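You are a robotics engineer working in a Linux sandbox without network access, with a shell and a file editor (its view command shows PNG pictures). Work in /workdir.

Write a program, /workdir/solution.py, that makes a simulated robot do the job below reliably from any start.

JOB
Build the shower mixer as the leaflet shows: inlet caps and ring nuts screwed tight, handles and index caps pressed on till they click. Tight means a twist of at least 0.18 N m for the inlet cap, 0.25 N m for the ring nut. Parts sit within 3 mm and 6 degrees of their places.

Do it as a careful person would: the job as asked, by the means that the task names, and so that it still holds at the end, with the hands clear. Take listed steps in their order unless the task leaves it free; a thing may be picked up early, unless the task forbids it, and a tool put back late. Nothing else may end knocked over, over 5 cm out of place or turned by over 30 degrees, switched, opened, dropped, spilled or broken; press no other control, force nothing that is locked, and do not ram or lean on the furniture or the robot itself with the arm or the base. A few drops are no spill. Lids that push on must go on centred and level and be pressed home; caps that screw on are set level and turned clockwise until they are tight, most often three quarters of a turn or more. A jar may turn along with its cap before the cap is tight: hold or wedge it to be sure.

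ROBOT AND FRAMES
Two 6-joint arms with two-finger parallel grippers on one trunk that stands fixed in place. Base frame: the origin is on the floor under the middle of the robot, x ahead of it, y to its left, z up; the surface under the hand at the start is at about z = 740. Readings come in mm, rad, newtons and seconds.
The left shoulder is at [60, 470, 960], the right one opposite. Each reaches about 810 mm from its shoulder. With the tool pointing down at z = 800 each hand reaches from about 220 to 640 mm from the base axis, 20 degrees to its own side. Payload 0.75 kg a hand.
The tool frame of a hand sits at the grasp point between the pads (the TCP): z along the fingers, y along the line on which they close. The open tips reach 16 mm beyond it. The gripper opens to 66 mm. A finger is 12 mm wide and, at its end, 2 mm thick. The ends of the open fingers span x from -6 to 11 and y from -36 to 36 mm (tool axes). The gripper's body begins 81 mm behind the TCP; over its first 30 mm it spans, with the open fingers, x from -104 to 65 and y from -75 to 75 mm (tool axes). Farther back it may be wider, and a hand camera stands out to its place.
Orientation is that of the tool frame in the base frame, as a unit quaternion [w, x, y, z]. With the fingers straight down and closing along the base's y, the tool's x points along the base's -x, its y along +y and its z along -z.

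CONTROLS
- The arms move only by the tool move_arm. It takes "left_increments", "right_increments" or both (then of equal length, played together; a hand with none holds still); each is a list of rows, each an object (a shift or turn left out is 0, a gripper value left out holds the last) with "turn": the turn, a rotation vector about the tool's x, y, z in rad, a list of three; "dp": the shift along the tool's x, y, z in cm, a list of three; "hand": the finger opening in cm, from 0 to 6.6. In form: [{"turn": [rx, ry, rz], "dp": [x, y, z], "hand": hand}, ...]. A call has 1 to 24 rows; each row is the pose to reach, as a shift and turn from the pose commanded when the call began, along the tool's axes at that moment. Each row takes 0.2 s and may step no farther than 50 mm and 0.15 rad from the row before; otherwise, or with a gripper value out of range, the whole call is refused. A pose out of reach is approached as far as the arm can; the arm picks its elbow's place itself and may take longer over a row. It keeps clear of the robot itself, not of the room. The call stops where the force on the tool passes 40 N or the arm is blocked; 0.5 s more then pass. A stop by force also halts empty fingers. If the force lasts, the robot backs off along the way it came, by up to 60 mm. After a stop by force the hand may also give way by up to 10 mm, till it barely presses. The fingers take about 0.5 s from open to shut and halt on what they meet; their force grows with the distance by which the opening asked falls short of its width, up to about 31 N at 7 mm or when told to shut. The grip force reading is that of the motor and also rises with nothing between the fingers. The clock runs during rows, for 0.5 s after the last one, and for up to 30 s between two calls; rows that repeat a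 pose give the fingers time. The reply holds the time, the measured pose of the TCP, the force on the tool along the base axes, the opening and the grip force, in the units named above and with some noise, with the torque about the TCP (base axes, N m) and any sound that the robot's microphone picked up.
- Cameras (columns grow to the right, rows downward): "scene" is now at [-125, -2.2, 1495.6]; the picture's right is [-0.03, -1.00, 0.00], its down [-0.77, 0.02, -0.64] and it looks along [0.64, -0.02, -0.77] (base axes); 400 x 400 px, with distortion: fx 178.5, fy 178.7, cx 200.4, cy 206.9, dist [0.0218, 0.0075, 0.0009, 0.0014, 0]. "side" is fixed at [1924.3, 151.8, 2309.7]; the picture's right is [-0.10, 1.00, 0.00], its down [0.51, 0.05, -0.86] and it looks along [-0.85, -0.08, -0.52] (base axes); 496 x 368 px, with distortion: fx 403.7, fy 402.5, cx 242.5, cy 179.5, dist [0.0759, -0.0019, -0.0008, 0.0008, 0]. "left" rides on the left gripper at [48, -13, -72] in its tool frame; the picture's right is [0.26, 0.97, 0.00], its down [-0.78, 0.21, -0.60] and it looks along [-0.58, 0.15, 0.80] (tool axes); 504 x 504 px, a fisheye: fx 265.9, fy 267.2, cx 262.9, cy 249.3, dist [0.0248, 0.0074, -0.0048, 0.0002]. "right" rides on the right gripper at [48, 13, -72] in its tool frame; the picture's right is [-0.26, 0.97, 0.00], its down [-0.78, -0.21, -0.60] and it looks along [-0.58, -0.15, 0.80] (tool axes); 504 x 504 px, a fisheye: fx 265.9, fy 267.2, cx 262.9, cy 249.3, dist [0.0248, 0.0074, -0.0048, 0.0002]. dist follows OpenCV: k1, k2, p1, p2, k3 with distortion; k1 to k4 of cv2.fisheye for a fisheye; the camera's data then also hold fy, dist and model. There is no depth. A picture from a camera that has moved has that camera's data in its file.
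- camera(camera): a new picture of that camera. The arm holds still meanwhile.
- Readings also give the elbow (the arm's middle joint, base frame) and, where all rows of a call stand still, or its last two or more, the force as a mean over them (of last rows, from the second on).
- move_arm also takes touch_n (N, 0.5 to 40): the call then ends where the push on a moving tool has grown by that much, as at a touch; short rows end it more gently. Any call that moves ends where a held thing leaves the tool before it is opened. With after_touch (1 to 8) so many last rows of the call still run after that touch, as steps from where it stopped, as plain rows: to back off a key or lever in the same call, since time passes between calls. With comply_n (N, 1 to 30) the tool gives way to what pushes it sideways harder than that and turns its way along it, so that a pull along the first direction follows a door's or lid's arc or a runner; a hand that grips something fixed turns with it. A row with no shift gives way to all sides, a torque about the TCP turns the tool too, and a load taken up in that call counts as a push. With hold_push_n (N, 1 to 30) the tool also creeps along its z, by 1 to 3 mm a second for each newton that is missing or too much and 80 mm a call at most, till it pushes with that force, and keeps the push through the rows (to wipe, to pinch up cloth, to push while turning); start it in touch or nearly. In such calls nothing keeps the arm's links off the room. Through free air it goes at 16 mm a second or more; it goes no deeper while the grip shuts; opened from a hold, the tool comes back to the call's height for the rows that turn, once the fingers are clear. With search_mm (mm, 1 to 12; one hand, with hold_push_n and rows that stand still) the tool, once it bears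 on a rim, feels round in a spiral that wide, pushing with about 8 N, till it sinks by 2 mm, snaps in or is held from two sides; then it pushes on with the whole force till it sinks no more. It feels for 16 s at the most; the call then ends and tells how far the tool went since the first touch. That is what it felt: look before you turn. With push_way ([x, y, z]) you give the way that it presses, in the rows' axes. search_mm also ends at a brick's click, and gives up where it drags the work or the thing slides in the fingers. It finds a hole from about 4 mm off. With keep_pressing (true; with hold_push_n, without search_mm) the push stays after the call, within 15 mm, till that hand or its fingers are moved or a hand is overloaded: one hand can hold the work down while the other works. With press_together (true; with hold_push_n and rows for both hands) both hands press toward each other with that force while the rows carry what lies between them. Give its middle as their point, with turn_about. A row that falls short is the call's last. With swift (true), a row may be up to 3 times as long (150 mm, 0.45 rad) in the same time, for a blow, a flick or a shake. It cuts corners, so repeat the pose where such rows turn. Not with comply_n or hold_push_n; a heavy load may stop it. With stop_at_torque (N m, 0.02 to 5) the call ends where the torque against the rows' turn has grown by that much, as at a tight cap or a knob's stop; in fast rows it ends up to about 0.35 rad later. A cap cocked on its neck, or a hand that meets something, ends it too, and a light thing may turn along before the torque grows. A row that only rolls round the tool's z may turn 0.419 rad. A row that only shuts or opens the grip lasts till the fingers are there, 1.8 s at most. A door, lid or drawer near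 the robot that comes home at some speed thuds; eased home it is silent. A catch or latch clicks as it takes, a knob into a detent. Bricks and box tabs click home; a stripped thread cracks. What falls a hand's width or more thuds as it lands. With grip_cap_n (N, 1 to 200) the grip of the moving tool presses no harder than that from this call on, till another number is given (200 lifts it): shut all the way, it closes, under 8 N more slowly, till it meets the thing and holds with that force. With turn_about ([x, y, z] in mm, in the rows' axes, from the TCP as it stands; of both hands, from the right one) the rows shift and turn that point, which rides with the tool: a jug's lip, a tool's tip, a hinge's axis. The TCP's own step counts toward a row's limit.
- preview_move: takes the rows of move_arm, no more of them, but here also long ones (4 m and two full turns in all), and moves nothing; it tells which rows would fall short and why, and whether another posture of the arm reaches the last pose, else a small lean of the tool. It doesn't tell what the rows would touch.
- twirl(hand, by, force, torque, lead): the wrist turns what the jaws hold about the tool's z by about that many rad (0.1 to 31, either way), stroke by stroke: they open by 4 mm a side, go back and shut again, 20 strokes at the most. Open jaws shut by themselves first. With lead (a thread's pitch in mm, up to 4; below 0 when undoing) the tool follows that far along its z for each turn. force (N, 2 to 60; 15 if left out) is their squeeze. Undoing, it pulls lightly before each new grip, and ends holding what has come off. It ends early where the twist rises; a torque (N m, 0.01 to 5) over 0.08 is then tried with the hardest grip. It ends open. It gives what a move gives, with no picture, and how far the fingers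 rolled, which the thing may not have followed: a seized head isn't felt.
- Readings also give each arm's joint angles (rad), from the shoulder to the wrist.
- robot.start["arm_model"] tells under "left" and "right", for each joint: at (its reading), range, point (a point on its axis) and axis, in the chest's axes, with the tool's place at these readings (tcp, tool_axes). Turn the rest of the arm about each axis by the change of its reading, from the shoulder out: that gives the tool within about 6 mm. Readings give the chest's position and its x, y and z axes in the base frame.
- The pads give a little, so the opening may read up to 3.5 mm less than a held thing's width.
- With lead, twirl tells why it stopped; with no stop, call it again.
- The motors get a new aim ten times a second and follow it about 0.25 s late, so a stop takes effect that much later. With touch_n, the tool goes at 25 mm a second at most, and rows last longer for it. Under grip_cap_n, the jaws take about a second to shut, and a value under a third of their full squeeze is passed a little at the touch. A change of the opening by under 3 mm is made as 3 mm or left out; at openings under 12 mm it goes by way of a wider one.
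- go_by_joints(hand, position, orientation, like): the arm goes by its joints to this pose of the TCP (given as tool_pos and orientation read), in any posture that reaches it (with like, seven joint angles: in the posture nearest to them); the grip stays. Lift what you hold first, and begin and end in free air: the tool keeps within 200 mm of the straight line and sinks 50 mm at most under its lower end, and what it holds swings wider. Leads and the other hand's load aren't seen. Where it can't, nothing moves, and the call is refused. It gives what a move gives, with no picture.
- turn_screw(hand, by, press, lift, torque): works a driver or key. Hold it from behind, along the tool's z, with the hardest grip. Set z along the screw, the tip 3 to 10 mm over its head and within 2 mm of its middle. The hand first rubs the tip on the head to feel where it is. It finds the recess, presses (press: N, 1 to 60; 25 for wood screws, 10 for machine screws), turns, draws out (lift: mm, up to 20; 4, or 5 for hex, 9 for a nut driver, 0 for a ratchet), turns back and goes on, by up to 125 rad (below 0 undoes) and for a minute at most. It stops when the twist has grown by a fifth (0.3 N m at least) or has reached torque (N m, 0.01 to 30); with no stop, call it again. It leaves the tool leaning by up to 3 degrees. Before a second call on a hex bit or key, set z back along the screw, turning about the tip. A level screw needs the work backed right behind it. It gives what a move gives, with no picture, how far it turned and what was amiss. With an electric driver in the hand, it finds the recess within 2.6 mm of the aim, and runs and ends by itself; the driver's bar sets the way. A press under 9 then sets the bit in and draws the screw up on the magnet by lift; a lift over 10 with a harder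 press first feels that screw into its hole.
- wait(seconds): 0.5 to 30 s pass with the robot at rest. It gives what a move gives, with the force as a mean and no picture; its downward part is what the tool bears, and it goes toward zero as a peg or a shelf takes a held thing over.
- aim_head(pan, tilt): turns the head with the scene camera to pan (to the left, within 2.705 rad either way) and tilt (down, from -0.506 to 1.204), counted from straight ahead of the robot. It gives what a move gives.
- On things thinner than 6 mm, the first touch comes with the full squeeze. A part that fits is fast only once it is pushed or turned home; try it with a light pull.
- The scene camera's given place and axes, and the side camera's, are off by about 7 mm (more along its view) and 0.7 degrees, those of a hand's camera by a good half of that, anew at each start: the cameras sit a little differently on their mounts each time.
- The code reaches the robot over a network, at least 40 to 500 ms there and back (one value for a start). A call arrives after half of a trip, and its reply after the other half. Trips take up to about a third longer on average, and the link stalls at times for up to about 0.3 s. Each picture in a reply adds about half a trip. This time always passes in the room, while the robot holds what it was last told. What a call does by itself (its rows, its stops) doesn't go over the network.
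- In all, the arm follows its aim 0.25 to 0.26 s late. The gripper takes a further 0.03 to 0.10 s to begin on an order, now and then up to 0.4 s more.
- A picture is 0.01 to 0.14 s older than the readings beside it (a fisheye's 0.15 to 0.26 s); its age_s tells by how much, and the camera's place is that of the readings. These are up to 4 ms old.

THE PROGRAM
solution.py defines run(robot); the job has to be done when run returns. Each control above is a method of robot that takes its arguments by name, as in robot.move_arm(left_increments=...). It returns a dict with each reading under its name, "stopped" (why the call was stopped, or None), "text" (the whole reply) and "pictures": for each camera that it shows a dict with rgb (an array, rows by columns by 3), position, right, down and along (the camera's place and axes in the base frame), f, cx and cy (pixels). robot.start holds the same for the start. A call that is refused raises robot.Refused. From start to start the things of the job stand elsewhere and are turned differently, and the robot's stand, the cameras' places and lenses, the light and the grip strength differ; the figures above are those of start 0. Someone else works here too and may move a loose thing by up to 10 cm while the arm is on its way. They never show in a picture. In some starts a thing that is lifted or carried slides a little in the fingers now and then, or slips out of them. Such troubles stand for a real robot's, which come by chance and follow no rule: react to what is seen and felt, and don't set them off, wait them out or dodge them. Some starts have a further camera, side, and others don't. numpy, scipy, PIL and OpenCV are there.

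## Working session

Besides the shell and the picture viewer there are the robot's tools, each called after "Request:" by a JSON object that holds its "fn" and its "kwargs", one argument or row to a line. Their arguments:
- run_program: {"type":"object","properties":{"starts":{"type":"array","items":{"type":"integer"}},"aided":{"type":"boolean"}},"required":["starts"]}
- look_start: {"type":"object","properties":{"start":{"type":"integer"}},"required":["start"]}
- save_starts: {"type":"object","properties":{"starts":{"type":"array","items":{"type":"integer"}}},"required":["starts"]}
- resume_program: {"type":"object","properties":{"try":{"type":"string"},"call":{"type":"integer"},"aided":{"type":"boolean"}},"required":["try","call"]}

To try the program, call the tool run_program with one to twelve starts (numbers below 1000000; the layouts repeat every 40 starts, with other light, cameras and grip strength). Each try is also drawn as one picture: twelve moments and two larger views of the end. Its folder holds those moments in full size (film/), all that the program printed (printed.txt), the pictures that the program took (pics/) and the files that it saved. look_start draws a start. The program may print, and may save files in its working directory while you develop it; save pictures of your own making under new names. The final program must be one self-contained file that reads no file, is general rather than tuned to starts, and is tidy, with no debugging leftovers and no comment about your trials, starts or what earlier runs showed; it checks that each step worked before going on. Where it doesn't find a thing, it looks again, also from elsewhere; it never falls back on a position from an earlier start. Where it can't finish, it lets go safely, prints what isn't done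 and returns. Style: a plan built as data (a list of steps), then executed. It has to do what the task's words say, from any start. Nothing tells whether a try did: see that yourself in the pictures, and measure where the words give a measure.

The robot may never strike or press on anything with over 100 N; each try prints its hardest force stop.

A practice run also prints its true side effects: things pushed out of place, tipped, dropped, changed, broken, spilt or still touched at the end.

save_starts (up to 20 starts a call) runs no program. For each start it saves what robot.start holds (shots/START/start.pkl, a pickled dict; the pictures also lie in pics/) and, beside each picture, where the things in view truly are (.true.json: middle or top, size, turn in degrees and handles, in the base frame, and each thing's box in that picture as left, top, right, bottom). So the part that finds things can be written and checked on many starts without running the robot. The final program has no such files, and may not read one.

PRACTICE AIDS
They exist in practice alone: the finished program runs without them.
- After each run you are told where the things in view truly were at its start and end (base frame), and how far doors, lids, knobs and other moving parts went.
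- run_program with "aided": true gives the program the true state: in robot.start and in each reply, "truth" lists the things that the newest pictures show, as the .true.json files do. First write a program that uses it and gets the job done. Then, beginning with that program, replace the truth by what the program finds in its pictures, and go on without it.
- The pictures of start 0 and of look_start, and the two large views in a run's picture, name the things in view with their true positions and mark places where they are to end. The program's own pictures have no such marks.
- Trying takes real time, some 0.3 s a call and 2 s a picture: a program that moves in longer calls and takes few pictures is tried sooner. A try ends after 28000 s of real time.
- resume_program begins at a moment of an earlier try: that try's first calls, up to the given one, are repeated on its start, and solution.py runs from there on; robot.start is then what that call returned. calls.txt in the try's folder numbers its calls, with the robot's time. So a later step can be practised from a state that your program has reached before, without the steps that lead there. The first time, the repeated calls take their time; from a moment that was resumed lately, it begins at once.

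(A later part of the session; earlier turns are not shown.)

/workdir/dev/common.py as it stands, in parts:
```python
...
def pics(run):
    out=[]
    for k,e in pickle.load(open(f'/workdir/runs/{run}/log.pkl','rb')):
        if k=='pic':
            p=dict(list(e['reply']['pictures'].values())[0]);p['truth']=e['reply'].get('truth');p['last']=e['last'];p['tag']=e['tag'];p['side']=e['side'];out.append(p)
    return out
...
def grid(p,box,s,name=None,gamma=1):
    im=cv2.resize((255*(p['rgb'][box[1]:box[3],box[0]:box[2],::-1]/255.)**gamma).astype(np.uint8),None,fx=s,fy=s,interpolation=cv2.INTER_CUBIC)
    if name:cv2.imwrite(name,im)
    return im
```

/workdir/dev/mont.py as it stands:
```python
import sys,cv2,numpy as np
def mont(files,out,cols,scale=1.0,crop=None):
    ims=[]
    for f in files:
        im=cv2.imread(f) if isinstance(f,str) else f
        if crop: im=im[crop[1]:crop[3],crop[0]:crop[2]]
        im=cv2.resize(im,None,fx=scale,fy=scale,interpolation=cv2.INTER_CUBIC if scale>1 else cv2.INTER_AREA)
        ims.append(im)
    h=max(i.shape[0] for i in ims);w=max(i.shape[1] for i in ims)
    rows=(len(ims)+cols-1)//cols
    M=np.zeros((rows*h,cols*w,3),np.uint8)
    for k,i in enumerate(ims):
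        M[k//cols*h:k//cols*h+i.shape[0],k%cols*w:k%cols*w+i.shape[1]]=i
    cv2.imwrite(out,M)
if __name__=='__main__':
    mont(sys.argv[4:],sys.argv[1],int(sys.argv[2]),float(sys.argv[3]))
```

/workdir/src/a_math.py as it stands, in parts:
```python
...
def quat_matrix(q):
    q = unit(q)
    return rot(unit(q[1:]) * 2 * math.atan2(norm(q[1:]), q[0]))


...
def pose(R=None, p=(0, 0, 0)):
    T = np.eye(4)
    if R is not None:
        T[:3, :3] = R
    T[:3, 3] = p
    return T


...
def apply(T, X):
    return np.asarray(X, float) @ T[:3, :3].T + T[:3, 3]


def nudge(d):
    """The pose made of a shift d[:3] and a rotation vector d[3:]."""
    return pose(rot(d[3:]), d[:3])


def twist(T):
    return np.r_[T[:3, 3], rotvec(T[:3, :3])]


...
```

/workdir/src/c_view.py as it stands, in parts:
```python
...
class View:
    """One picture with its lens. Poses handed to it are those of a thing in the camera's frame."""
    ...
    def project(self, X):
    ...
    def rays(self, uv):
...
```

```bash
cd /workdir && cat src/c_view.py dev/common.py dev/bodym.py dev/lib0.py
```

```text
# ---------------------------------------------------------------- pictures

Fit = namedtuple("Fit", "pose info support count")


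class View:
    """One picture with its lens. Poses handed to it are those of a thing in the camera's frame."""

    def __init__(self, picture, white=None):
        self.f = np.array([picture["f"], picture.get("fy", picture["f"])])
        self.c = np.array([picture["cx"], picture["cy"]])
        self.dist = np.array(picture.get("dist", [0] * 5), float)
        self.fisheye = picture.get("model") == "fisheye"
        axes = np.array([picture["right"], picture["down"], picture["along"]]).T
        self.given = pose(nearest_rotation(axes), picture["position"])
        self.raw = np.asarray(picture["rgb"])
        self.blind = np.zeros(self.raw.shape[:2], np.uint8)
        if self.fisheye:
            v, u = np.mgrid[:self.raw.shape[0], :self.raw.shape[1]]
            self.blind[np.hypot(u - self.c[0], v - self.c[1]) > 1.02 * self.f[0]] = 1
        self.white = self.find_white() if white is None else white
        self.rgb = cv2.GaussianBlur((self.raw / self.white).astype(np.float32), (0, 0), 0.6)
        self.in_front = []

    def find_white(self):
        """The colour of the bare table: the commonest tint among bright, nearly grey pixels."""
        px = self.raw[::3, ::3].reshape(-1, 3).astype(float) + 1
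        tint = np.log(px[:, [0, 2]] / px[:, 1:2])
        ok = (px[:, 1] > 90) & (px.max(1) < 252) & (np.abs(tint).max(1) < 0.2)
        if ok.sum() < 50:
            return np.full(3, 200.0)
        mid = np.median(tint[ok], 0)
        for width in (0.12, 0.08, 0.05):
            near = ok & (norm(tint - mid) < width)
            mid = tint[near].mean(0) if near.any() else mid
        return 200 * np.exp([mid[0], 0, mid[1]])

    def project(self, X):
        k = self.dist
        if self.fisheye:
            r = np.hypot(X[..., 0], X[..., 1]) + 1e-9
            a = np.arctan2(r, X[..., 2])
            s = a * a
            scale = a * (1 + s * (k[0] + s * (k[1] + s * (k[2] + s * k[3])))) / r
            return X[..., :2] * scale[..., None] * self.f + self.c
        xy = X[..., :2] / np.maximum(X[..., 2:], 1e-6)
        s = dot(xy, xy)[..., None]
        skew = 2 * k[[2, 3]] * xy.prod(-1)[..., None] + k[[3, 2]] * (s + 2 * xy * xy)
        return (xy * (1 + s * (k[0] + s * k[1])) + skew) * self.f + self.c

    def rays(self, uv):
        goal = np.asarray(uv, float)
        xy = (goal - self.c) / self.f
        for _ in range(6):
            a = norm(xy)[..., None] + 1e-9
            ray = np.concatenate([xy * np.sin(a) / a, np.cos(a)] if self.fisheye else [xy, a * 0 + 1], -1)
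            xy = xy + (goal - self.project(ray)) / self.f
        return unit(ray)

    def clear(self, uv):
        """Which pixel places lie in the picture and not behind the hand."""
        h, w = self.blind.shape
        u, v = np.rint(uv[..., 0]).astype(int), np.rint(uv[..., 1]).astype(int)
        inside = (u > 2) & (v > 2) & (u < w - 3) & (v < h - 3)
        return inside & (self.blind[np.clip(v, 0, h - 1), np.clip(u, 0, w - 1)] == 0)

    def outline(self, shape, T):
        """The edges of a shape that this picture should show, with their normals in the picture."""
        X, out, weight, inner, outer, ids = shape.contour(inv(T)[:3, 3])
        Xc = apply(T, X)
        uv = self.project(Xc)
        n = unit(self.project(apply(T, X + 0.1 * out)) - uv)
        ok = self.clear(uv) & (Xc[:, 2] > 5)
        for other, To in self.in_front:
            if other is not shape:
                for side in (-2.5, 2.5):
                    ray = self.rays(uv + side * n) @ To[:3, :3]
                    ok &= other.cast(inv(To)[:3, 3], ray)[0] > norm(Xc)
        return X[ok], uv[ok], n[ok], weight[ok], inner[ok], outer[ok], ids[ok]

    def strength(self, uv, n, inner, outer, offsets):
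        """How strongly each sample's kind of edge shows at offsets along its normal."""
        along = np.c_[-n[:, 1], n[:, 0]][:, None]
        at = uv[:, None] + offsets[None, :, None] * n[:, None]
        step = 0.7 * n[:, None]
        g = sum(sample(self.rgb, at + s * along - step) - sample(self.rgb, at + s * along + step) for s in (-1, 1)) / 2.8
        level = sample(self.rgb, at).mean(-1).mean(-1, keepdims=True)
        tint = TINT[inner] - TINT[np.maximum(outer, 0)]
        coloured = (norm(tint) > 0.3)[:, None]
        grey = g.mean(-1)
        plain = np.where((outer == BORE)[:, None], np.maximum(grey, -0.4 * grey), 0.8 * norm(g) / 1.732)
        plain = np.where((inner == DARK)[:, None] & (outer != DARK)[:, None], np.maximum(-grey, 0), plain)
        value = np.where(coloured, 1.3 * np.maximum(dot(g, unit(tint)[:, None]), 0), plain)
        return value / (0.25 + level) * self.clear(at)

    def peaks(self, shape, T, reach):
        """For each edge sample, the places along its normal where the picture has an edge."""
        X, uv, n, weight, inner, outer, ids = self.outline(shape, T)
        offsets = np.arange(-reach, reach + 0.1, 0.5)
        s = self.strength(uv, n, inner, outer, offsets)
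        a, b, c = s[:, :-2], s[:, 1:-1], s[:, 2:]
        top = (b > a) & (b >= c) & (a > 0) & (c > 0)
        place = offsets[1:-1] + 0.25 * (a - c) / np.minimum(a - 2 * b + c, -1e-9) * top
        height = np.where(top, b * b / (b * b + 0.03 ** 2), 0) * (0.6 + 0.4 * b / (b.max(1, keepdims=True) + 1e-9))
        return X, uv, n, weight, ids, place, height

    def fit(self, shape, T, prior, scales=(3, 2, 1.2, 0.8), centre=None):
        """Move a shape till its edges lie on those of the picture.

        prior is the information matrix, in the shape's frame, of its pose about centre."""
        centre = T if centre is None else centre
        info, support, count = np.zeros((6, 6)), 0.0, 0
        for scale in scales:
            X, uv, n, weight, ids, place, height = self.peaks(shape, T, math.ceil(2.5 * scale + 1))
            count = len(X)
            if count < 8:
                return Fit(T, np.zeros((6, 6)), 0.0, count)
            slope = np.stack([dot(self.project(apply(T, X + 0.01 * e)) - uv, n) / 0.01 for e in np.eye(3)], 1)
            J = np.hstack([slope, np.cross(X, slope)])
            d, off = np.zeros(6), twist(inv(centre) @ T)
            for _ in range(5):
                miss = place - (J @ d)[:, None]
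                vote = height * np.exp(-0.5 * (miss / scale) ** 2)
                best = vote.argmax(1)[:, None]
                vote, miss = np.take_along_axis(vote, best, 1)[:, 0], np.take_along_axis(miss, best, 1)[:, 0]
                w = weight * vote / (2 * max(scale, 0.8)) ** 2
                info = J.T @ (J * w[:, None])
                d = d + np.linalg.solve(info + prior, J.T @ (w * miss) - prior @ (off + d))
            T = T @ nudge(d)
            support = float(weight @ vote / weight.sum())
        return Fit(T, info, support, count)


def loose(shift, turn):
    """The information matrix of a pose known to these standard deviations."""
    return np.diag(np.r_[np.ones(3) * shift, np.ones(3) * turn] ** -2.0)

import sys,pickle,glob,json,time,os
sys.path.insert(0,'/workdir/dev')
def _load(names):
    for f in names: exec(compile(open(f).read(),f,'exec'),globals())
_load(sorted(glob.glob('/workdir/src/[a-z]_*.py')))
from mont import mont
np.set_printoptions(suppress=True,linewidth=200,precision=2)
def pics(run):
    out=[]
    for k,e in pickle.load(open(f'/workdir/runs/{run}/log.pkl','rb')):
        if k=='pic':
            p=dict(list(e['reply']['pictures'].values())[0]);p['truth']=e['reply'].get('truth');p['last']=e['last'];p['tag']=e['tag'];p['side']=e['side'];out.append(p)
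    return out
def truth(start,name):
    T={}
    for f in glob.glob(f'/workdir/shots/{start}/pics/*.true.json'):
        for t in json.load(open(f))['things']:
            if t['name']==name:T[tuple(t['centre'])]=flat_pose(t['centre'][0],t['centre'][1],t['foot_top_z'][0],np.radians(t['yaw']))
    return list(T.values())
def draw(view,items,box=None,s=3,gamma=1,flip=False):
    if box is None: box=(0,0,view.raw.shape[1],view.raw.shape[0])
    elif box=='auto':
        uv=np.vstack([view.outline(sh,T)[1] for sh,T in items]+[np.zeros((0,2))])
        if len(uv)==0: uv=np.array([[100,100],[400,400]])
        lo=np.maximum(uv.min(0)-15,0).astype(int);hi=(uv.max(0)+15).astype(int);box=(*lo,*hi)
        if s>20: s=s/max(hi-lo)
    im=(255*(view.raw[box[1]:box[3],box[0]:box[2],::-1]/255.)**gamma).astype(np.uint8)
    im=cv2.resize(im,None,fx=s,fy=s,interpolation=cv2.INTER_CUBIC)
    for sh,T in items:
        X,uv,n,w,ids,place,h=view.peaks(sh,T,3)
        if not len(X):continue
        vote=(h*np.exp(-0.5*(place/0.8)**2)).max(1)
        for u,v in zip(uv,vote):
            cv2.circle(im,tuple(np.rint(((u-box[:2]+.5)*s-.5)*8).astype(int).tolist()),8,(0,255,0) if v>0.35 else (255,0,255),-1,cv2.LINE_AA,3)
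    return im
def grid(p,box,s,name=None,gamma=1):
    im=cv2.resize((255*(p['rgb'][box[1]:box[3],box[0]:box[2],::-1]/255.)**gamma).astype(np.uint8),None,fx=s,fy=s,interpolation=cv2.INTER_CUBIC)
    if name:cv2.imwrite(name,im)
    return im
G0={'px': 87.5, 'py': 63.6, 'pz': 6.2, 'lx0': 35.4, 'lx1': 61.25, 'ly0': -40, 'ly1': -28.1, 'tx': 42, 'ro': 16.3, 'rr': 12.9, 'rb': 10.95, 'tz': 58, 'fr': 24.35, 'fz': 37.15, 'fz0': 31, 'bx': 66, 'by': 21.9, 'bz': 34.05, 'bf': 3, 'ax': 14.1, 'ay': 60.7, 'az': 29.8, 'af': 3, 'iy': 47, 'iz': 40.15, 'io': 10.1, 'ii': 7.0, 'tf': 0.8, 'hf': 0.5}
def make_body(g):
    s=Shape()
    s.block((-g['px'],-g['py'],0),(g['px'],g['py'],g['pz']),GREY,0,0.6,0.6,0.0)
    s.block((-g['bx'],-g['by'],g['pz']-3),(g['bx'],g['by'],g['bz']),BRASS,g['bf'],0.7,0,0)
    s.block((-g['ax'],-g['ay'],g['pz']-3),(g['ax'],g['ay'],g['az']),BRASS,g['af'],0.7,0,0)
    for sg,st,r in((-1,RED,g['rr']),(1,BLUE,g['rb'])):
        x=sorted([sg*g['lx0'],sg*g['lx1']])
        s.patch(x[0],x[1],g['ly0'],g['ly1'],g['pz'],st,1.0)
        at=(sg*g['tx'],0)
        s.rod(at,g['fr'],g['fz0'],g['fz'],BRASS,0.4,top=0.7,sides=0,foot=0.5)
        s.rod(at,g['ro'],g['fz'],g['tz'],BRASS,g['tf'],top=0.01,foot=0,seam=0.5)
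        s.hole(at,r,g['tz'],g['hf'],BRASS,1.0)
        at=(0,sg*g['iy'])
        s.rod(at,g['io'],g['az'],g['iz'],BRASS,g['tf'],top=0.01,foot=0,seam=0.3)
        s.hole(at,g['ii'],g['iz'],g['hf'],BRASS,1.0)
        s.blocks.append((-10,min(sg*60,sg*77),6,10,max(sg*60,sg*77),26,BRASS))
    s.blocks.append((66,-8,10,82,8,26,BRASS))
    return s
import numpy as np, pickle, json
import cv2
from scipy.spatial.transform import Rotation as Rot
np.set_printoptions(suppress=True,linewidth=200)
def q2R(q): return Rot.from_quat([q[1],q[2],q[3],q[0]]).as_matrix()
def R2q(R):
    x,y,z,w=Rot.from_matrix(R).as_quat(); return [w,x,y,z]
def rv2R(v): return cv2.Rodrigues(np.asarray(v,float))[0]
def R2rv(R): return Rot.from_matrix(R).as_rotvec()
def Rz(a): return rv2R([0,0,a])
def Ry(a): return rv2R([0,a,0])
def Rx(a): return rv2R([a,0,0])
DOWN=np.diag([-1.,1,-1])
LOG=[]
J=[0,1,3,4,5,6]
class Kin:
    def __init__(s,start,side):
        m=start['arm_model'][side]
        C=np.array(start['chest axes']).T; c=np.array(start['chest position'])
        s.q0=np.array(m['at'])[J]; s.rng=np.array(m['range'])[J]
        s.pt=np.array(m['point'])[J]@C.T+c; ax=np.array(m['axis'])[J]@C.T; s.ax=ax/np.linalg.norm(ax,axis=1)[:,None]
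        s.p0=C@np.array(m['tcp'])+c
        R=C@np.array(m['tool_axes']).T; u,_,v=np.linalg.svd(R); s.R0=u@v
    def fk(s,q,jac=False):
        R=np.eye(3);t=np.zeros(3);A=[];P=[]
        for i in range(6):
            A.append(R@s.ax[i]);P.append(R@s.pt[i]+t)
            Ri=rv2R(s.ax[i]*(q[i]-s.q0[i]))
            t=R@(s.pt[i]-Ri@s.pt[i])+t;R=R@Ri
        p=R@s.p0+t;R=R@s.R0
        if not jac:return p,R
        A=np.array(A);return p,R,np.vstack([np.cross(A,p-np.array(P)).T,A.T])
    def ik(s,p,R,q):
        q=np.array(q,float)
        for it in range(60):
            pp,RR,Jm=s.fk(q,True)
            e=np.r_[p-pp,200*R2rv(R@RR.T)]
            if np.abs(e).max()<0.01:return q,True
            Jm[3:]*=200
            d=np.linalg.solve(Jm.T@Jm+4*np.eye(6),Jm.T@e)
            q=np.clip(q+d*min(1,0.3/np.abs(d).max()),s.rng[:,0]+0.01,s.rng[:,1]-0.01)
        return q,False
class Arm:
    def __init__(s,robot,side):
        s.r=robot;s.side=side;s.last=robot.start;s.k=Kin(robot.start,side)
        s.p,s.R=s.k.fk(s.q()); s.qc=s.q(); s.sh=s.k.pt[1]
    def q(s): return np.array(s.last[s.side+'_joint angles'])[J]
    def pose(s): return np.array(s.last[s.side+'_tool_pos']),q2R(s.last[s.side+'_orientation'])
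    def lean(s,p,yaw=0,rmax=575,tilt=None):
        p=np.array(p,float);d=p-s.sh;d[2]=0;d/=np.linalg.norm(d);ax=np.cross(d,[0,0,1])
        for a in np.arange(0,1.3,0.02):
            R=rv2R(ax*(a if tilt is None else tilt))@Rz(yaw)@DOWN
            if np.linalg.norm(p-200*R[:,2]-s.sh)<rmax or tilt is not None:return R
    def az(s,p): return np.arctan2(p[1]-s.sh[1],p[0]-s.sh[0])
    def go(s,p,R=None,hand=None,step=30,astep=0.12,hold=0,quiet=False,**kw):
        p=np.array(p,float); R=s.R if R is None else R
        qc,ok=s.k.ik(p,R,s.qc)
        if not ok: print('UNREACHABLE',p); return s.last
        while True:
            dp=s.R.T@(p-s.p); rv=R2rv(s.R.T@R)
            n=max(1,int(np.ceil(max(np.linalg.norm(dp)/step,np.linalg.norm(rv)/astep))))
            m=min(n,24-hold)
            rows=[dict(dp=list(dp*(i+1)/n/10),turn=list(rv*(i+1)/n)) for i in range(m)]
            if hand is not None:
                for r in rows:r['hand']=hand/10
            rows+=[rows[-1]]*hold
            s.last=s.r.move_arm(**{s.side+'_increments':rows},**kw)
            s.p=s.p+s.R@dp*m/n; s.R=s.R@rv2R(rv*m/n)
            if m==n or s.last['stopped']:break
        s.qc=qc
        pm,Rm=s.pose()
        LOG.append(('go',dict(side=s.side,p=s.p,R=s.R,qc=qc,q=s.q(),reply=s.last)))
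        if not quiet:print(s.side,'go',p.round(1),'err',(pm-s.p).round(1),'fk',(s.k.fk(s.q())[0]-pm).round(1),'dq',((s.q()-qc)*1000).round(0),'F',s.last[s.side+'_force'],s.last['stopped'],'gap',s.last[s.side+'_finger_gap'],'t',s.last['clock'])
        return s.last
    def goq(s,q,**kw):
        p,R=s.k.fk(q);return s.go(p,R,**kw)
    def snap(s,tag='',cam=None):
        r=s.r.camera(camera=cam or s.side)
        LOG.append(('pic',dict(tag=tag,side=s.side,reply=r,last=s.last))); return r
def dump(): pickle.dump(LOG,open('log.pkl','wb'))
```

```bash
cd /workdir && cat dev/ba.py dev/t4.py dev/t1.py dev/mont.py; tail -n 45 solution.py; ls start0/pics; cat start0/pics/000_right.json
```

```text
from common import *
def bundle(make,g,items,free,iters=4,prior=loose(15,0.07),scale=1.0,verbose=True,sig=2.0):
    """items: list of [view,T]; refines g[free] and the poses"""
    g=dict(g)
    for it in range(iters):
        S=make(g);D=[]
        for k in free:
            h=dict(g);h[k]+=0.02;D.append(make(h))
        H=np.eye(len(free))/sig**2;b=np.zeros(len(free));sup=[]
        for item in items:
            v,T=item[:2];pr=item[2] if len(item)>2 else prior
            f=v.fit(S,T,pr,(1.5,scale));item[1]=T=f.pose;sup.append(f.support)
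            X,uv,n,w,ids,place,h=v.peaks(S,T,4)
            if len(X)<10:continue
            vote=h*np.exp(-0.5*(place/scale)**2);k=vote.argmax(1);i=np.arange(len(k));vote=vote[i,k]*w/2.5;miss=place[i,k]
            slope=np.stack([dot(v.project(apply(T,X+0.01*e))-uv,n)/0.01 for e in np.eye(3)],1)
            J=np.hstack([slope,np.cross(X,slope)]);G=np.zeros((len(X),len(free)));eye=inv(T)[:3,3]
            for c,S2 in enumerate(D):
                X2,_,_,_,_,id2=S2.contour(eye)
                d=norm(X[:,None]-X2[None])+10*(ids[:,None]!=id2[None]);m=d.argmin(1);ok=d.min(1)<0.1
                G[:,c]=dot(X2[m]-X,slope)/0.02*ok
            A=J.T@(J*vote[:,None])+pr;C=G.T@(J*vote[:,None]);K=C@np.linalg.inv(A)
            H+=G.T@(G*vote[:,None])-K@C.T;b+=G.T@(vote*miss)-K@(J.T@(vote*miss))
        d=np.linalg.solve(H,b)*1.4
        for k,x in zip(free,d):g[k]=round(float(g[k]+np.clip(x,-1,1)),2)
        if verbose:print(round(np.mean(sup),3),{k:g[k] for k in free} if it==iters-1 else '')
    print('sd',dict(zip(free,np.sqrt(np.diag(np.linalg.inv(H))).round(2).tolist())))
    return g
from common import *
from scipy.optimize import least_squares
import lib0
O=pickle.load(open('bodyfits.pkl','rb'))
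J=lib0.J
for st in (0,1,4,12,22,34):
  start=pickle.load(open(f'/workdir/shots/{st}/start.pkl','rb'));Tw=truth(st,'mixer body')[0]
  L=pickle.load(open(f'/workdir/runs/007_start{st}/log.pkl','rb'))
  for side in('left','right'):
    K=lib0.Kin(start,side)
    D=[o for o in O if o[0]==st and o[1]['side']==side and o[3]>0.5]
    rows=[]
    for _,p,T,s in D:
        l=p['last'];q=np.array(l[side+'_joint angles'])[J]
        Tt=pose(quat_matrix(l[side+'_orientation']),l[side+'_tool_pos']);Tg=View(p).given
        qc=[e['qc'] for k,e in L if k=='go' and e['side']==side and e['reply']['clock']==l['clock']][0]
        pp,RR,Jm=K.fk(q,True)
        rows.append((q,Tt,inv(Tt)@Tg,Tw@inv(T),Jm,q-qc))
    X=pose(nearest_rotation(np.mean([r[2][:3,:3] for r in rows],0)),np.mean([r[2][:3,3] for r in rows],0))
    def res(x,mode):
        r=[]
        for q,Tt,_,Tc,Jm,dq in rows:
            g=-Jm[2]/500
            e=x[:6]+(x[15:18].repeat(2)*0 if mode<1 else np.r_[0,x[15]*g[1],x[16]*g[2],0,x[17]*g[4],0])
            if mode>1:e=e+x[18:24]*np.sign(dq-[0,0.008,0,0,0,0])
            p0,R0=K.fk(q);p1,R1=K.fk(q+e)
            P=pose(R1@R0.T@Tt[:3,:3],Tt[:3,3]+p1-p0)@X@nudge(x[6:12])
            W=Tw@flat_pose(x[12],x[13],0,x[14])@inv(Tw)@Tc
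            tgt=apply(Tw,[0,0,45]);d=apply(P@inv(W),tgt)-tgt
            r+=[*d/0.4,*rotvec(P[:3,:3]@W[:3,:3].T)/0.004]
        return np.r_[r,x[:6]/0.05,x[6:9]/3,x[9:12]/0.006,x[12:14]/0.4,x[14]/0.006,x[15:18]/0.03,x[18:24]/0.01]
    for mode in(0,1,2):
        s=least_squares(res,np.zeros(24),args=(mode,),x_scale=np.r_[[.01]*6,[1]*3,[.01]*3,1,1,.01,[.01]*9]);r=s.fun[:6*len(rows)].reshape(-1,6)*np.r_[[.4]*3,[.004*57.3]*3]
        if mode>0 or st==0:print(st,side[0],mode,'rms',r.std(0),'off',np.degrees(s.x[:6]).round(1),'cam',s.x[6:9].round(1),np.degrees(s.x[9:12]).round(1),'g',np.degrees(s.x[15:18]).round(1),np.degrees(s.x[18:24]) if mode>1 else '')
from common import *
exec(open('/workdir/dev/bodym.py').read())
B=make_body(G0)
def brass_map(v):
    L=np.log(v.rgb+0.03);w=L[...,0]-L[...,2];r=L[...,0]-L[...,1]
    return (np.clip((w-0.3)/0.3,0,1)*np.clip((0.75*w-r)/0.1,0,1)).astype(np.float32)
def coarse(v,Tc,Tw,span=45):
    m=brass_map(v)
    eye=apply(inv(Tw),Tc[:3,3])
    g=np.array([(x,y,25) for x in np.arange(-100,101,8) for y in np.arange(-96,97,8)],float)
    d,st=B.cast(eye,unit(g-eye));lab=np.where(st==BRASS,1.,-0.7);X=np.where((st==BRASS)[:,None],eye+unit(g-eye)*np.minimum(d,1e3)[:,None],g)
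    best=(-1e9,None)
    sh=np.array([(x,y,0) for x in np.arange(-span,span+1,4) for y in np.arange(-span,span+1,4)])
    for dz in (-12,0,12):
      for a in (-.1,-.05,0,.05,.1):
        T=Tw@flat_pose(0,0,dz,a)
        uv=v.project(apply(inv(Tc),apply(T,X)[None]+sh[:,None]))
        sc=(sample(m,uv)*lab).sum(1);k=sc.argmax()
        if sc[k]>best[0]:best=(sc[k],moved(T,sh[k]))
    return inv(Tc)@best[1]
def darkmask(v):
    g=v.rgb.max(-1);m=((g<0.45)&(v.rgb[...,0]-v.rgb[...,2]<0.08)).astype(np.uint8);m[:170]=0
    m=cv2.morphologyEx(m,cv2.MORPH_OPEN,np.ones((5,5)));n,lab=cv2.connectedComponents(m)
    v.blind|=cv2.dilate((lab==1+np.bincount(lab.ravel())[1:].argmax()).astype(np.uint8),np.ones((7,7)))
if __name__=='__main__':
  out=[];ims=[]
  for st in (0,1,4,12,22,34):
    Tw=truth(st,'mixer body')[0]
    for p in pics(f'007_start{st}'):
        if p['tag']!='body':continue
        v=View(p);darkmask(v)
        T=coarse(v,v.given,Tw)
        f=v.fit(B,T,loose(15,0.07),(5,4,3,3,2,2,1.2,0.8,0.8))
        E=Tw@inv(f.pose)@inv(v.given)
        print(st,p['side'],round(f.support,2),f.count,np.degrees(rotvec(E[:3,:3])),apply(E,p['last'][p['side']+'_tool_pos'])-p['last'][p['side']+'_tool_pos']) if st==99 else 0
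        out.append((st,p,f.pose,f.support))
        if len(out)%24 in(2,15):ims.append(draw(v,[(B,f.pose)],'auto',480))
  pickle.dump(out,open('/workdir/dev/bodyfits.pkl','wb'));print(np.array([o[3] for o in out]))
  mont(ims,'/workdir/dev/m.png',4)
import sys,cv2,numpy as np
def mont(files,out,cols,scale=1.0,crop=None):
    ims=[]
    for f in files:
        im=cv2.imread(f) if isinstance(f,str) else f
        if crop: im=im[crop[1]:crop[3],crop[0]:crop[2]]
        im=cv2.resize(im,None,fx=scale,fy=scale,interpolation=cv2.INTER_CUBIC if scale>1 else cv2.INTER_AREA)
        ims.append(im)
    h=max(i.shape[0] for i in ims);w=max(i.shape[1] for i in ims)
    rows=(len(ims)+cols-1)//cols
    M=np.zeros((rows*h,cols*w,3),np.uint8)
    for k,i in enumerate(ims):
        M[k//cols*h:k//cols*h+i.shape[0],k%cols*w:k%cols*w+i.shape[1]]=i
    cv2.imwrite(out,M)
if __name__=='__main__':
    mont(sys.argv[4:],sys.argv[1],int(sys.argv[2]),float(sys.argv[3]))
                for r in rows:r['hand']=hand/10
            rows+=[rows[-1]]*hold
            s.last=s.r.move_arm(**{s.side+'_increments':rows},**kw)
            s.p=s.p+s.R@dp*m/n; s.R=s.R@rv2R(rv*m/n)
            if m==n or s.last['stopped']:break
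        s.qc=qc
        pm,Rm=s.pose()
        LOG.append(('go',dict(side=s.side,p=s.p,R=s.R,qc=qc,q=s.q(),reply=s.last)))
        if not quiet:print(s.side,'go',p.round(1),'err',(pm-s.p).round(1),'fk',(s.k.fk(s.q())[0]-pm).round(1),'dq',((s.q()-qc)*1000).round(0),'F',s.last[s.side+'_force'],s.last['stopped'],'gap',s.last[s.side+'_finger_gap'],'t',s.last['clock'])
        return s.last
    def goq(s,q,**kw):
        p,R=s.k.fk(q);return s.go(p,R,**kw)
    def snap(s,tag='',cam=None):
        r=s.r.camera(camera=cam or s.side)
        LOG.append(('pic',dict(tag=tag,side=s.side,reply=r,last=s.last))); return r
def dump(): pickle.dump(LOG,open('log.pkl','wb'))
def run(robot):
    L=Arm(robot,'left');R=Arm(robot,'right')
    b=[t for t in robot.start['truth'] if t['name']=='mixer body'][0]
    c=np.array(b['centre']);c[2]=0
    rng=np.random.default_rng(int(c[0]))
    r=robot.preview_move(left_increments=[dict(dp=[0,0,1])]);print(r)
    r=robot.preview_move(left_increments=[dict(dp=[-50,0,1])]);print(r)
    L.go([330,330,950],DOWN,quiet=True);R.go([330,-330,950],DOWN,quiet=True)
    for A,sg in((L,1),(R,-1)):
        A.go([360,sg*60,860],Rz(-sg*2.2)@DOWN,quiet=True)
        for h in(66,45,25,10,0):
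            A.go(A.p,hand=h,hold=6,quiet=True);A.snap('fingers')
        A.go(A.p,hand=66,hold=3,quiet=True)
        A.go([400,sg*100,920],DOWN,quiet=True)
        for k in range(12):
            p=c+[rng.uniform(-60,10),rng.uniform(-30,30)+sg*20,rng.uniform(845,910)]
            y=A.az(p)+[-1.2,0,1.2,0.6][k%4]
            Rg=rv2R(rng.normal(0,0.08,3))@A.lean(p,y,rmax=565)
            A.go(p,Rg,hold=2,quiet=True);A.snap('body')
        A.go([400,sg*100,930],DOWN,quiet=True)
        for k,(x,y,z) in enumerate([(440,280,900),(400,330,950),(500,250,880),(500,380,880),(570,300,880)]):
            p=np.array([x,sg*y,z]);A.go(p,A.lean(p,rng.uniform(-.5,.5)),hold=2,quiet=True);A.snap('tray')
        A.go([380,sg*60,880],DOWN,quiet=True)
        q0=A.qc.copy()
        for j in range(6):
            for d in [0.08,0.06,0.04,0.03,0.02,0.01,0,-0.01,0,0.01,0.02,0.03,0.04,0.05,0] if j in(1,2) else [0.04,0.02,0.01,0.005,0,-0.005,0,0.01,0.02,0.03,0]:
                q=q0.copy();q[j]+=d;A.goq(q,quiet=True);LOG[-1][1]['joint']=j
        A.go([330,sg*330,950],DOWN,quiet=True)
    dump()
000_left.json
000_left.png
000_right.json
000_right.png
000_scene.json
000_scene.png
000_side.json
000_side.png
{"position": [319.6, -186.6, 1119.1], "right": [0.2533, 0.9673, -0.0086], "down": [0.7783, -0.1986, 0.5956], "along": [0.5745, -0.1576, -0.8032], "f": 265.9, "cx": 262.9, "cy": 249.3, "fy": 267.2, "dist": [0.0248, 0.0074, -0.0048, 0.0002], "model": "fisheye", "age_s": 0.159}
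```

View /workdir/start0/pics/000_scene.png

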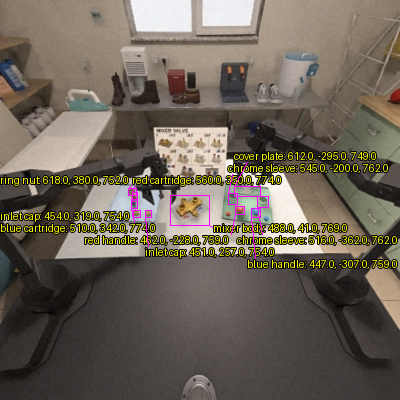

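View /workdir/start0/pics/000_right.png

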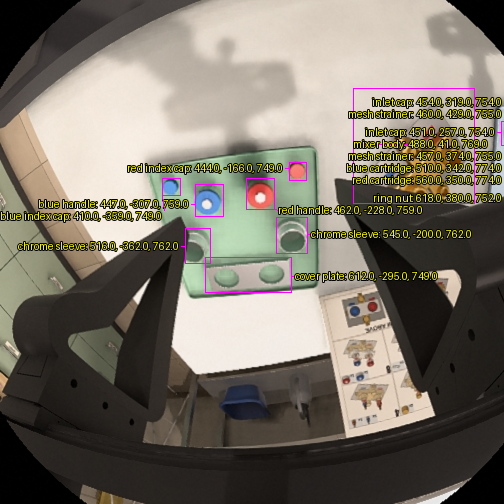

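```bash
cd /workdir/dev && cat > f0.py <<'E'
from common import *
P=[p for p in pics('007_start0') if p['tag']=='fingers']
for p in P:
    l=p['last'];s=p['side'];Tt=pose(quat_matrix(l[s+'_orientation']),l[s+'_tool_pos'])
    print(s,l[s+'_finger_gap'],twist(inv(Tt)@View(p).given))
ims=[grid(p,(0,140,504,504),1.5,gamma=0.55) for p in [P[0],P[2],P[5],P[7]]]
mont(ims,'m.png',2)
E
python3 f0.py
```

```text
left 66.0 [ 48.48 -12.88 -71.87  -0.54  -0.42   1.26]
left 45.0 [ 48.74 -13.06 -71.77  -0.55  -0.42   1.26]
left 25.0 [ 49.08 -12.71 -71.67  -0.55  -0.42   1.26]
left 10.0 [ 48.89 -12.76 -71.8   -0.54  -0.42   1.26]
left 0.0 [ 49.04 -12.86 -71.7   -0.55  -0.42   1.26]
right 66.0 [ 48.11  12.25 -72.66  -0.45  -0.58   1.76]
right 45.0 [ 48.06  12.24 -72.76  -0.45  -0.58   1.76]
right 25.0 [ 48.2   12.1  -72.75  -0.45  -0.58   1.76]
right 10.0 [ 47.81  12.31 -72.75  -0.45  -0.58   1.76]
right 0.0 [ 47.81  12.31 -72.75  -0.45  -0.58   1.76]
```

View /workdir/dev/m.png

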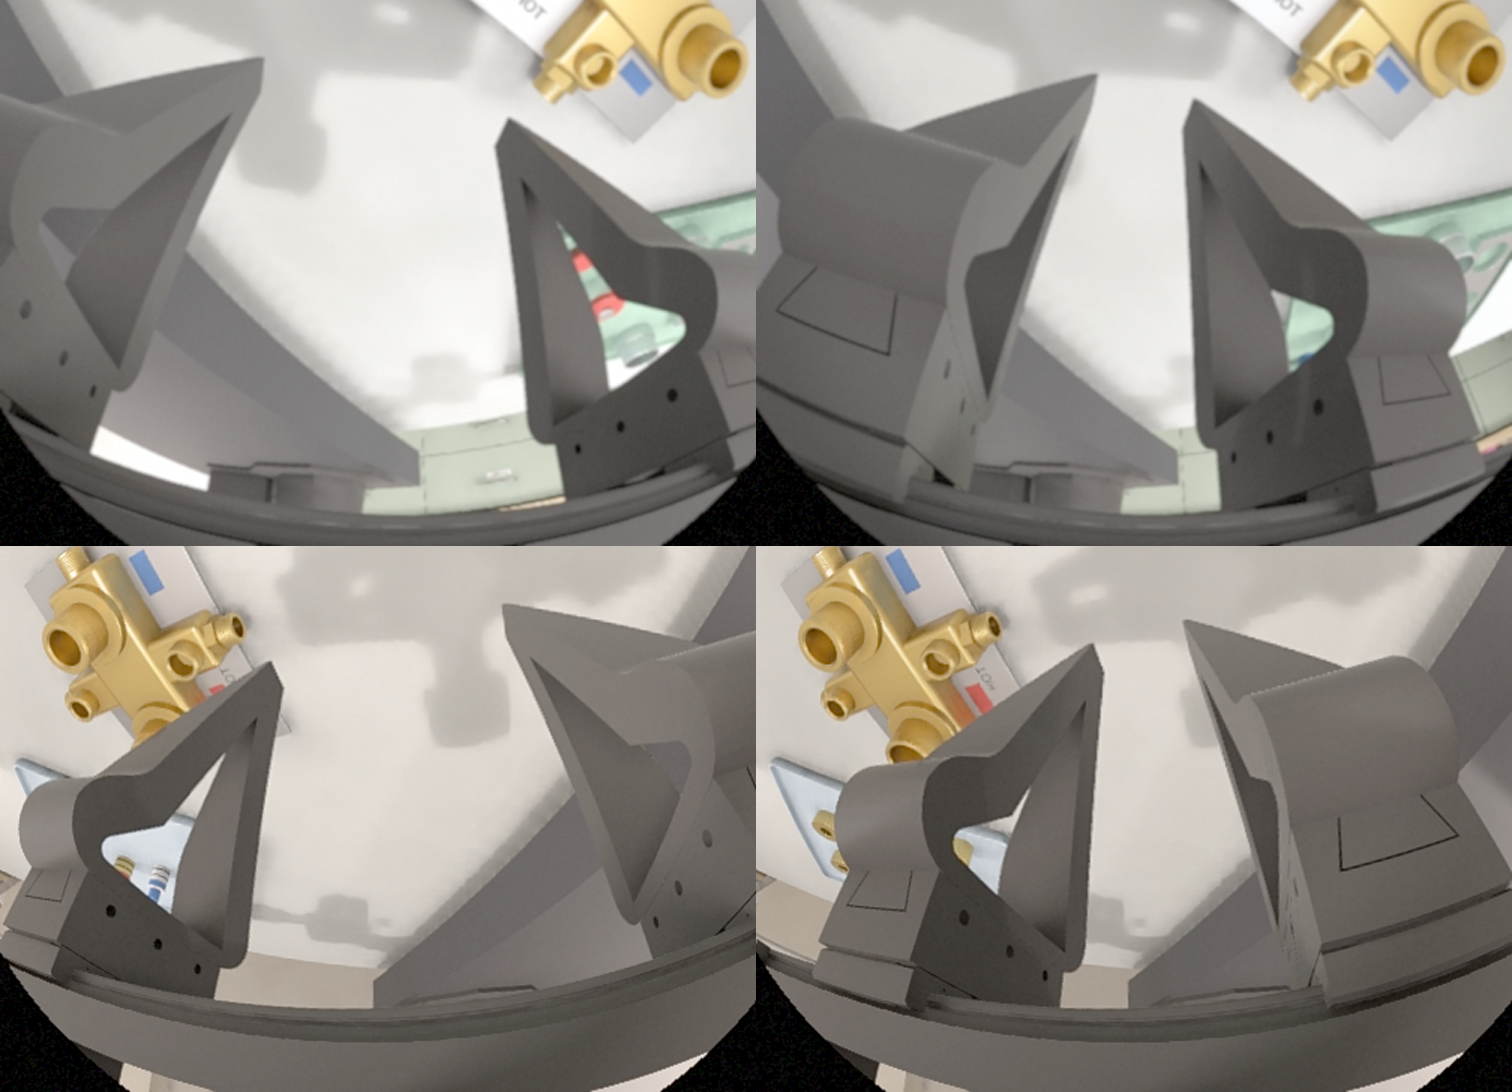

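```bash
cd /workdir/dev && cat > f1.py <<'E'
from common import *
P=[p for p in pics('007_start0') if p['tag']=='fingers']
def g(p,box,s):
    im=grid(p,box,s,gamma=0.55)
    for u in range((box[0]//20+1)*20,box[2],20):
        for v in range((box[1]//20+1)*20,box[3],20):
            c=(int((u-box[0]+.5)*s),int((v-box[1]+.5)*s));cv2.drawMarker(im,c,(0,0,255),0,5)
        cv2.putText(im,str(u),(int((u-box[0]+.5)*s)-10,10),0,0.33,(255,0,0))
    for v in range((box[1]//20+1)*20,box[3],20):cv2.putText(im,str(v),(0,int((v-box[1]+.5)*s)+4),0,0.33,(255,0,0))
    return im
mont([g(P[5],(0,160,504,480),3),g(P[8],(0,160,504,480),3)],'m.png',1)
E
python3 f1.py
```

```text
(no output)
```

View /workdir/dev/m.png

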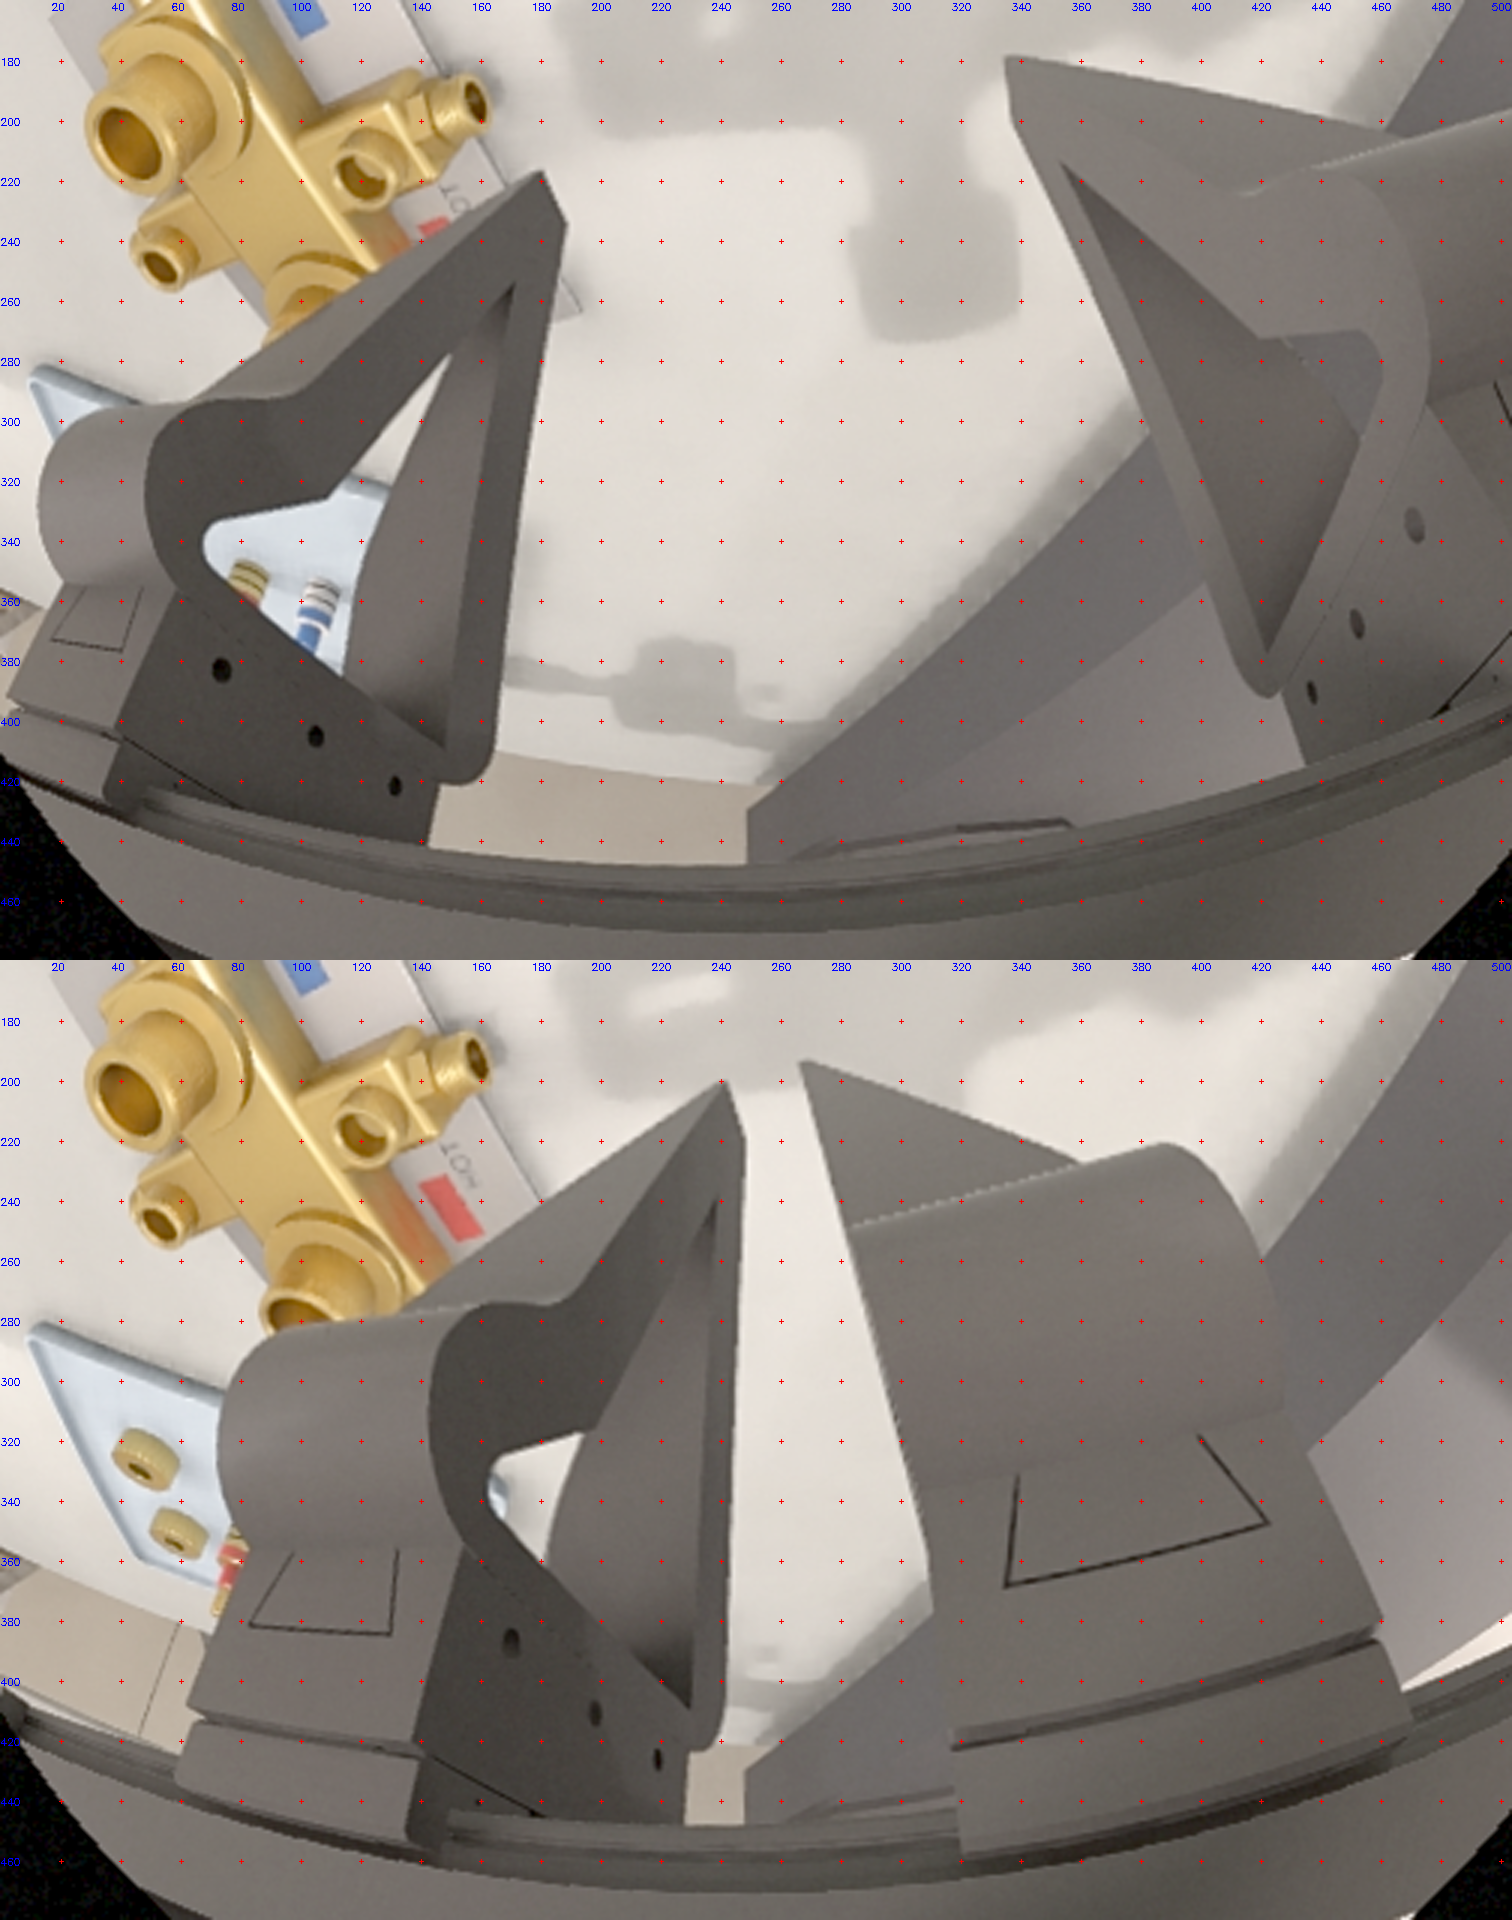

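```bash
cd /workdir/dev && cat > f2.py <<'E'
from common import *
from scipy.optimize import least_squares
P=[p for p in pics('007_start0') if p['tag']=='fingers']
def mount(p):
    l=p['last'];s=p['side'];return inv(pose(quat_matrix(l[s+'_orientation']),l[s+'_tool_pos']))@View(p).given
X0=mount(P[5]);v=View(P[5])
# name: (gap,sign,u,v)
obs={'A':[(66,-1,180,216),(66,1,334.3,178),(10,-1,241,199),(10,1,266.3,193.5)],
'B':[(66,-1,188.7,233.5),(66,1,336.7,200),(10,-1,248,218)],
'h1':[(66,-1,73.3,382.7),(66,1,471,334.7),(10,-1,170,386.7)],
'h2':[(66,-1,105,404.7),(66,1,452,367.3),(10,-1,197.7,410.3)],
'h3':[(66,-1,131,421.3),(66,1,437,390),(10,-1,218.7,426)],
'wtip':[(66,-1,171.3,253),(66,1,352.3,212),(10,-1,238,238.5)],
'wlow':[(66,-1,148,409),(66,1,422,378),(10,-1,230,409)],
'wmid':[(66,-1,109,325.5),(66,1,419,272.3),(10,-1,197.5,316)],
'neck':[(66,-1,97,291),(66,1,411,224),(10,-1,190,272)],
'knk':[(66,-1,58,357),(66,1,475,294),(10,-1,154,355)],
'ko':[(66,-1,22,353),(10,-1,82,355),(10,1,428,309)],
'base':[(66,-1,38,402),(10,-1,138,420),(10,1,316.5,416)],
'baseo':[(66,-1,2,391),(10,-1,62,408),(10,1,460,380)],
}
names=list(obs)
def res(x):
    T=inv(X0@nudge(x[:6]));r=[]
    for i,n in enumerate(names):
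        p=x[6+3*i:9+3*i]
        for g,s,u,w in obs[n]:r+=list(v.project(apply(T,[p[0],s*(g/2+p[1]),p[2]]))-[u,w])
    return np.r_[r,x[:3]/4,x[3:6]/0.007,(x[8]-16)/0.2,(x[6]+x[9])/0.3]
s=least_squares(res,np.r_[np.zeros(6),np.tile([5,0,-10],len(names))])
print(s.x[:3],np.degrees(s.x[3:6]),s.fun.std(),(X0@nudge(s.x[:6]))[:3,3])
for i,n in enumerate(names):print(n,s.x[6+3*i:9+3*i])
C=X0@nudge(s.x[:6])
def bp(uv,y):
    d=v.rays(np.array(uv,float))@C[:3,:3].T;return C[:3,3]+d*((y-C[1,3])/d[:,1])[:,None]
print(bp([(180,216),(140,253),(97,291),(75,292),(58,297),(49,312),(48,330),(58,357),(38,402),(143,441),(146,420),(157,420),(164.5,409),(173,335),(182,268),(188.7,233.5)],-33))
E
python3 f2.py
```

```text
[ 2.78  4.26 -6.91] [-0.02  0.21 -0.01] 0.5390083440721992 [ 48.08  15.14 -80.74]
A [ 4.77  0.08 16.02]
B [-4.77 -0.14 16.21]
h1 [  8.07   7.94 -61.4 ]
h2 [ -4.1    8.02 -61.37]
h3 [-15.55   7.71 -61.56]
wtip [-1.86  1.98 -1.13]
wlow [-21.51   7.32 -54.98]
wmid [  6.03   6.27 -42.53]
neck [ 16.06   4.78 -38.72]
knk [ 14.95   8.02 -58.47]
ko [ 14.73  27.3  -58.12]
base [ 14.53   8.11 -70.29]
baseo [ 14.8   26.95 -70.4 ]
[[  4.47 -33.    16.14]
 [ 12.76 -33.   -20.36]
 [ 18.78 -33.   -42.71]
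 [ 23.61 -33.   -47.87]
 [ 26.34 -33.   -52.07]
 [ 26.22 -33.   -56.03]
 [ 24.39 -33.   -59.  ]
 [ 19.59 -33.   -61.86]
 [ 19.51 -33.   -71.8 ]
 [-13.24 -33.   -67.52]
 [-12.58 -33.   -61.61]
 [-17.49 -33.   -59.79]
 [-20.06 -33.   -55.25]
 [-15.39 -33.   -30.42]
 [ -8.86 -33.    -2.77]
 [ -5.04 -33.    16.46]]
```

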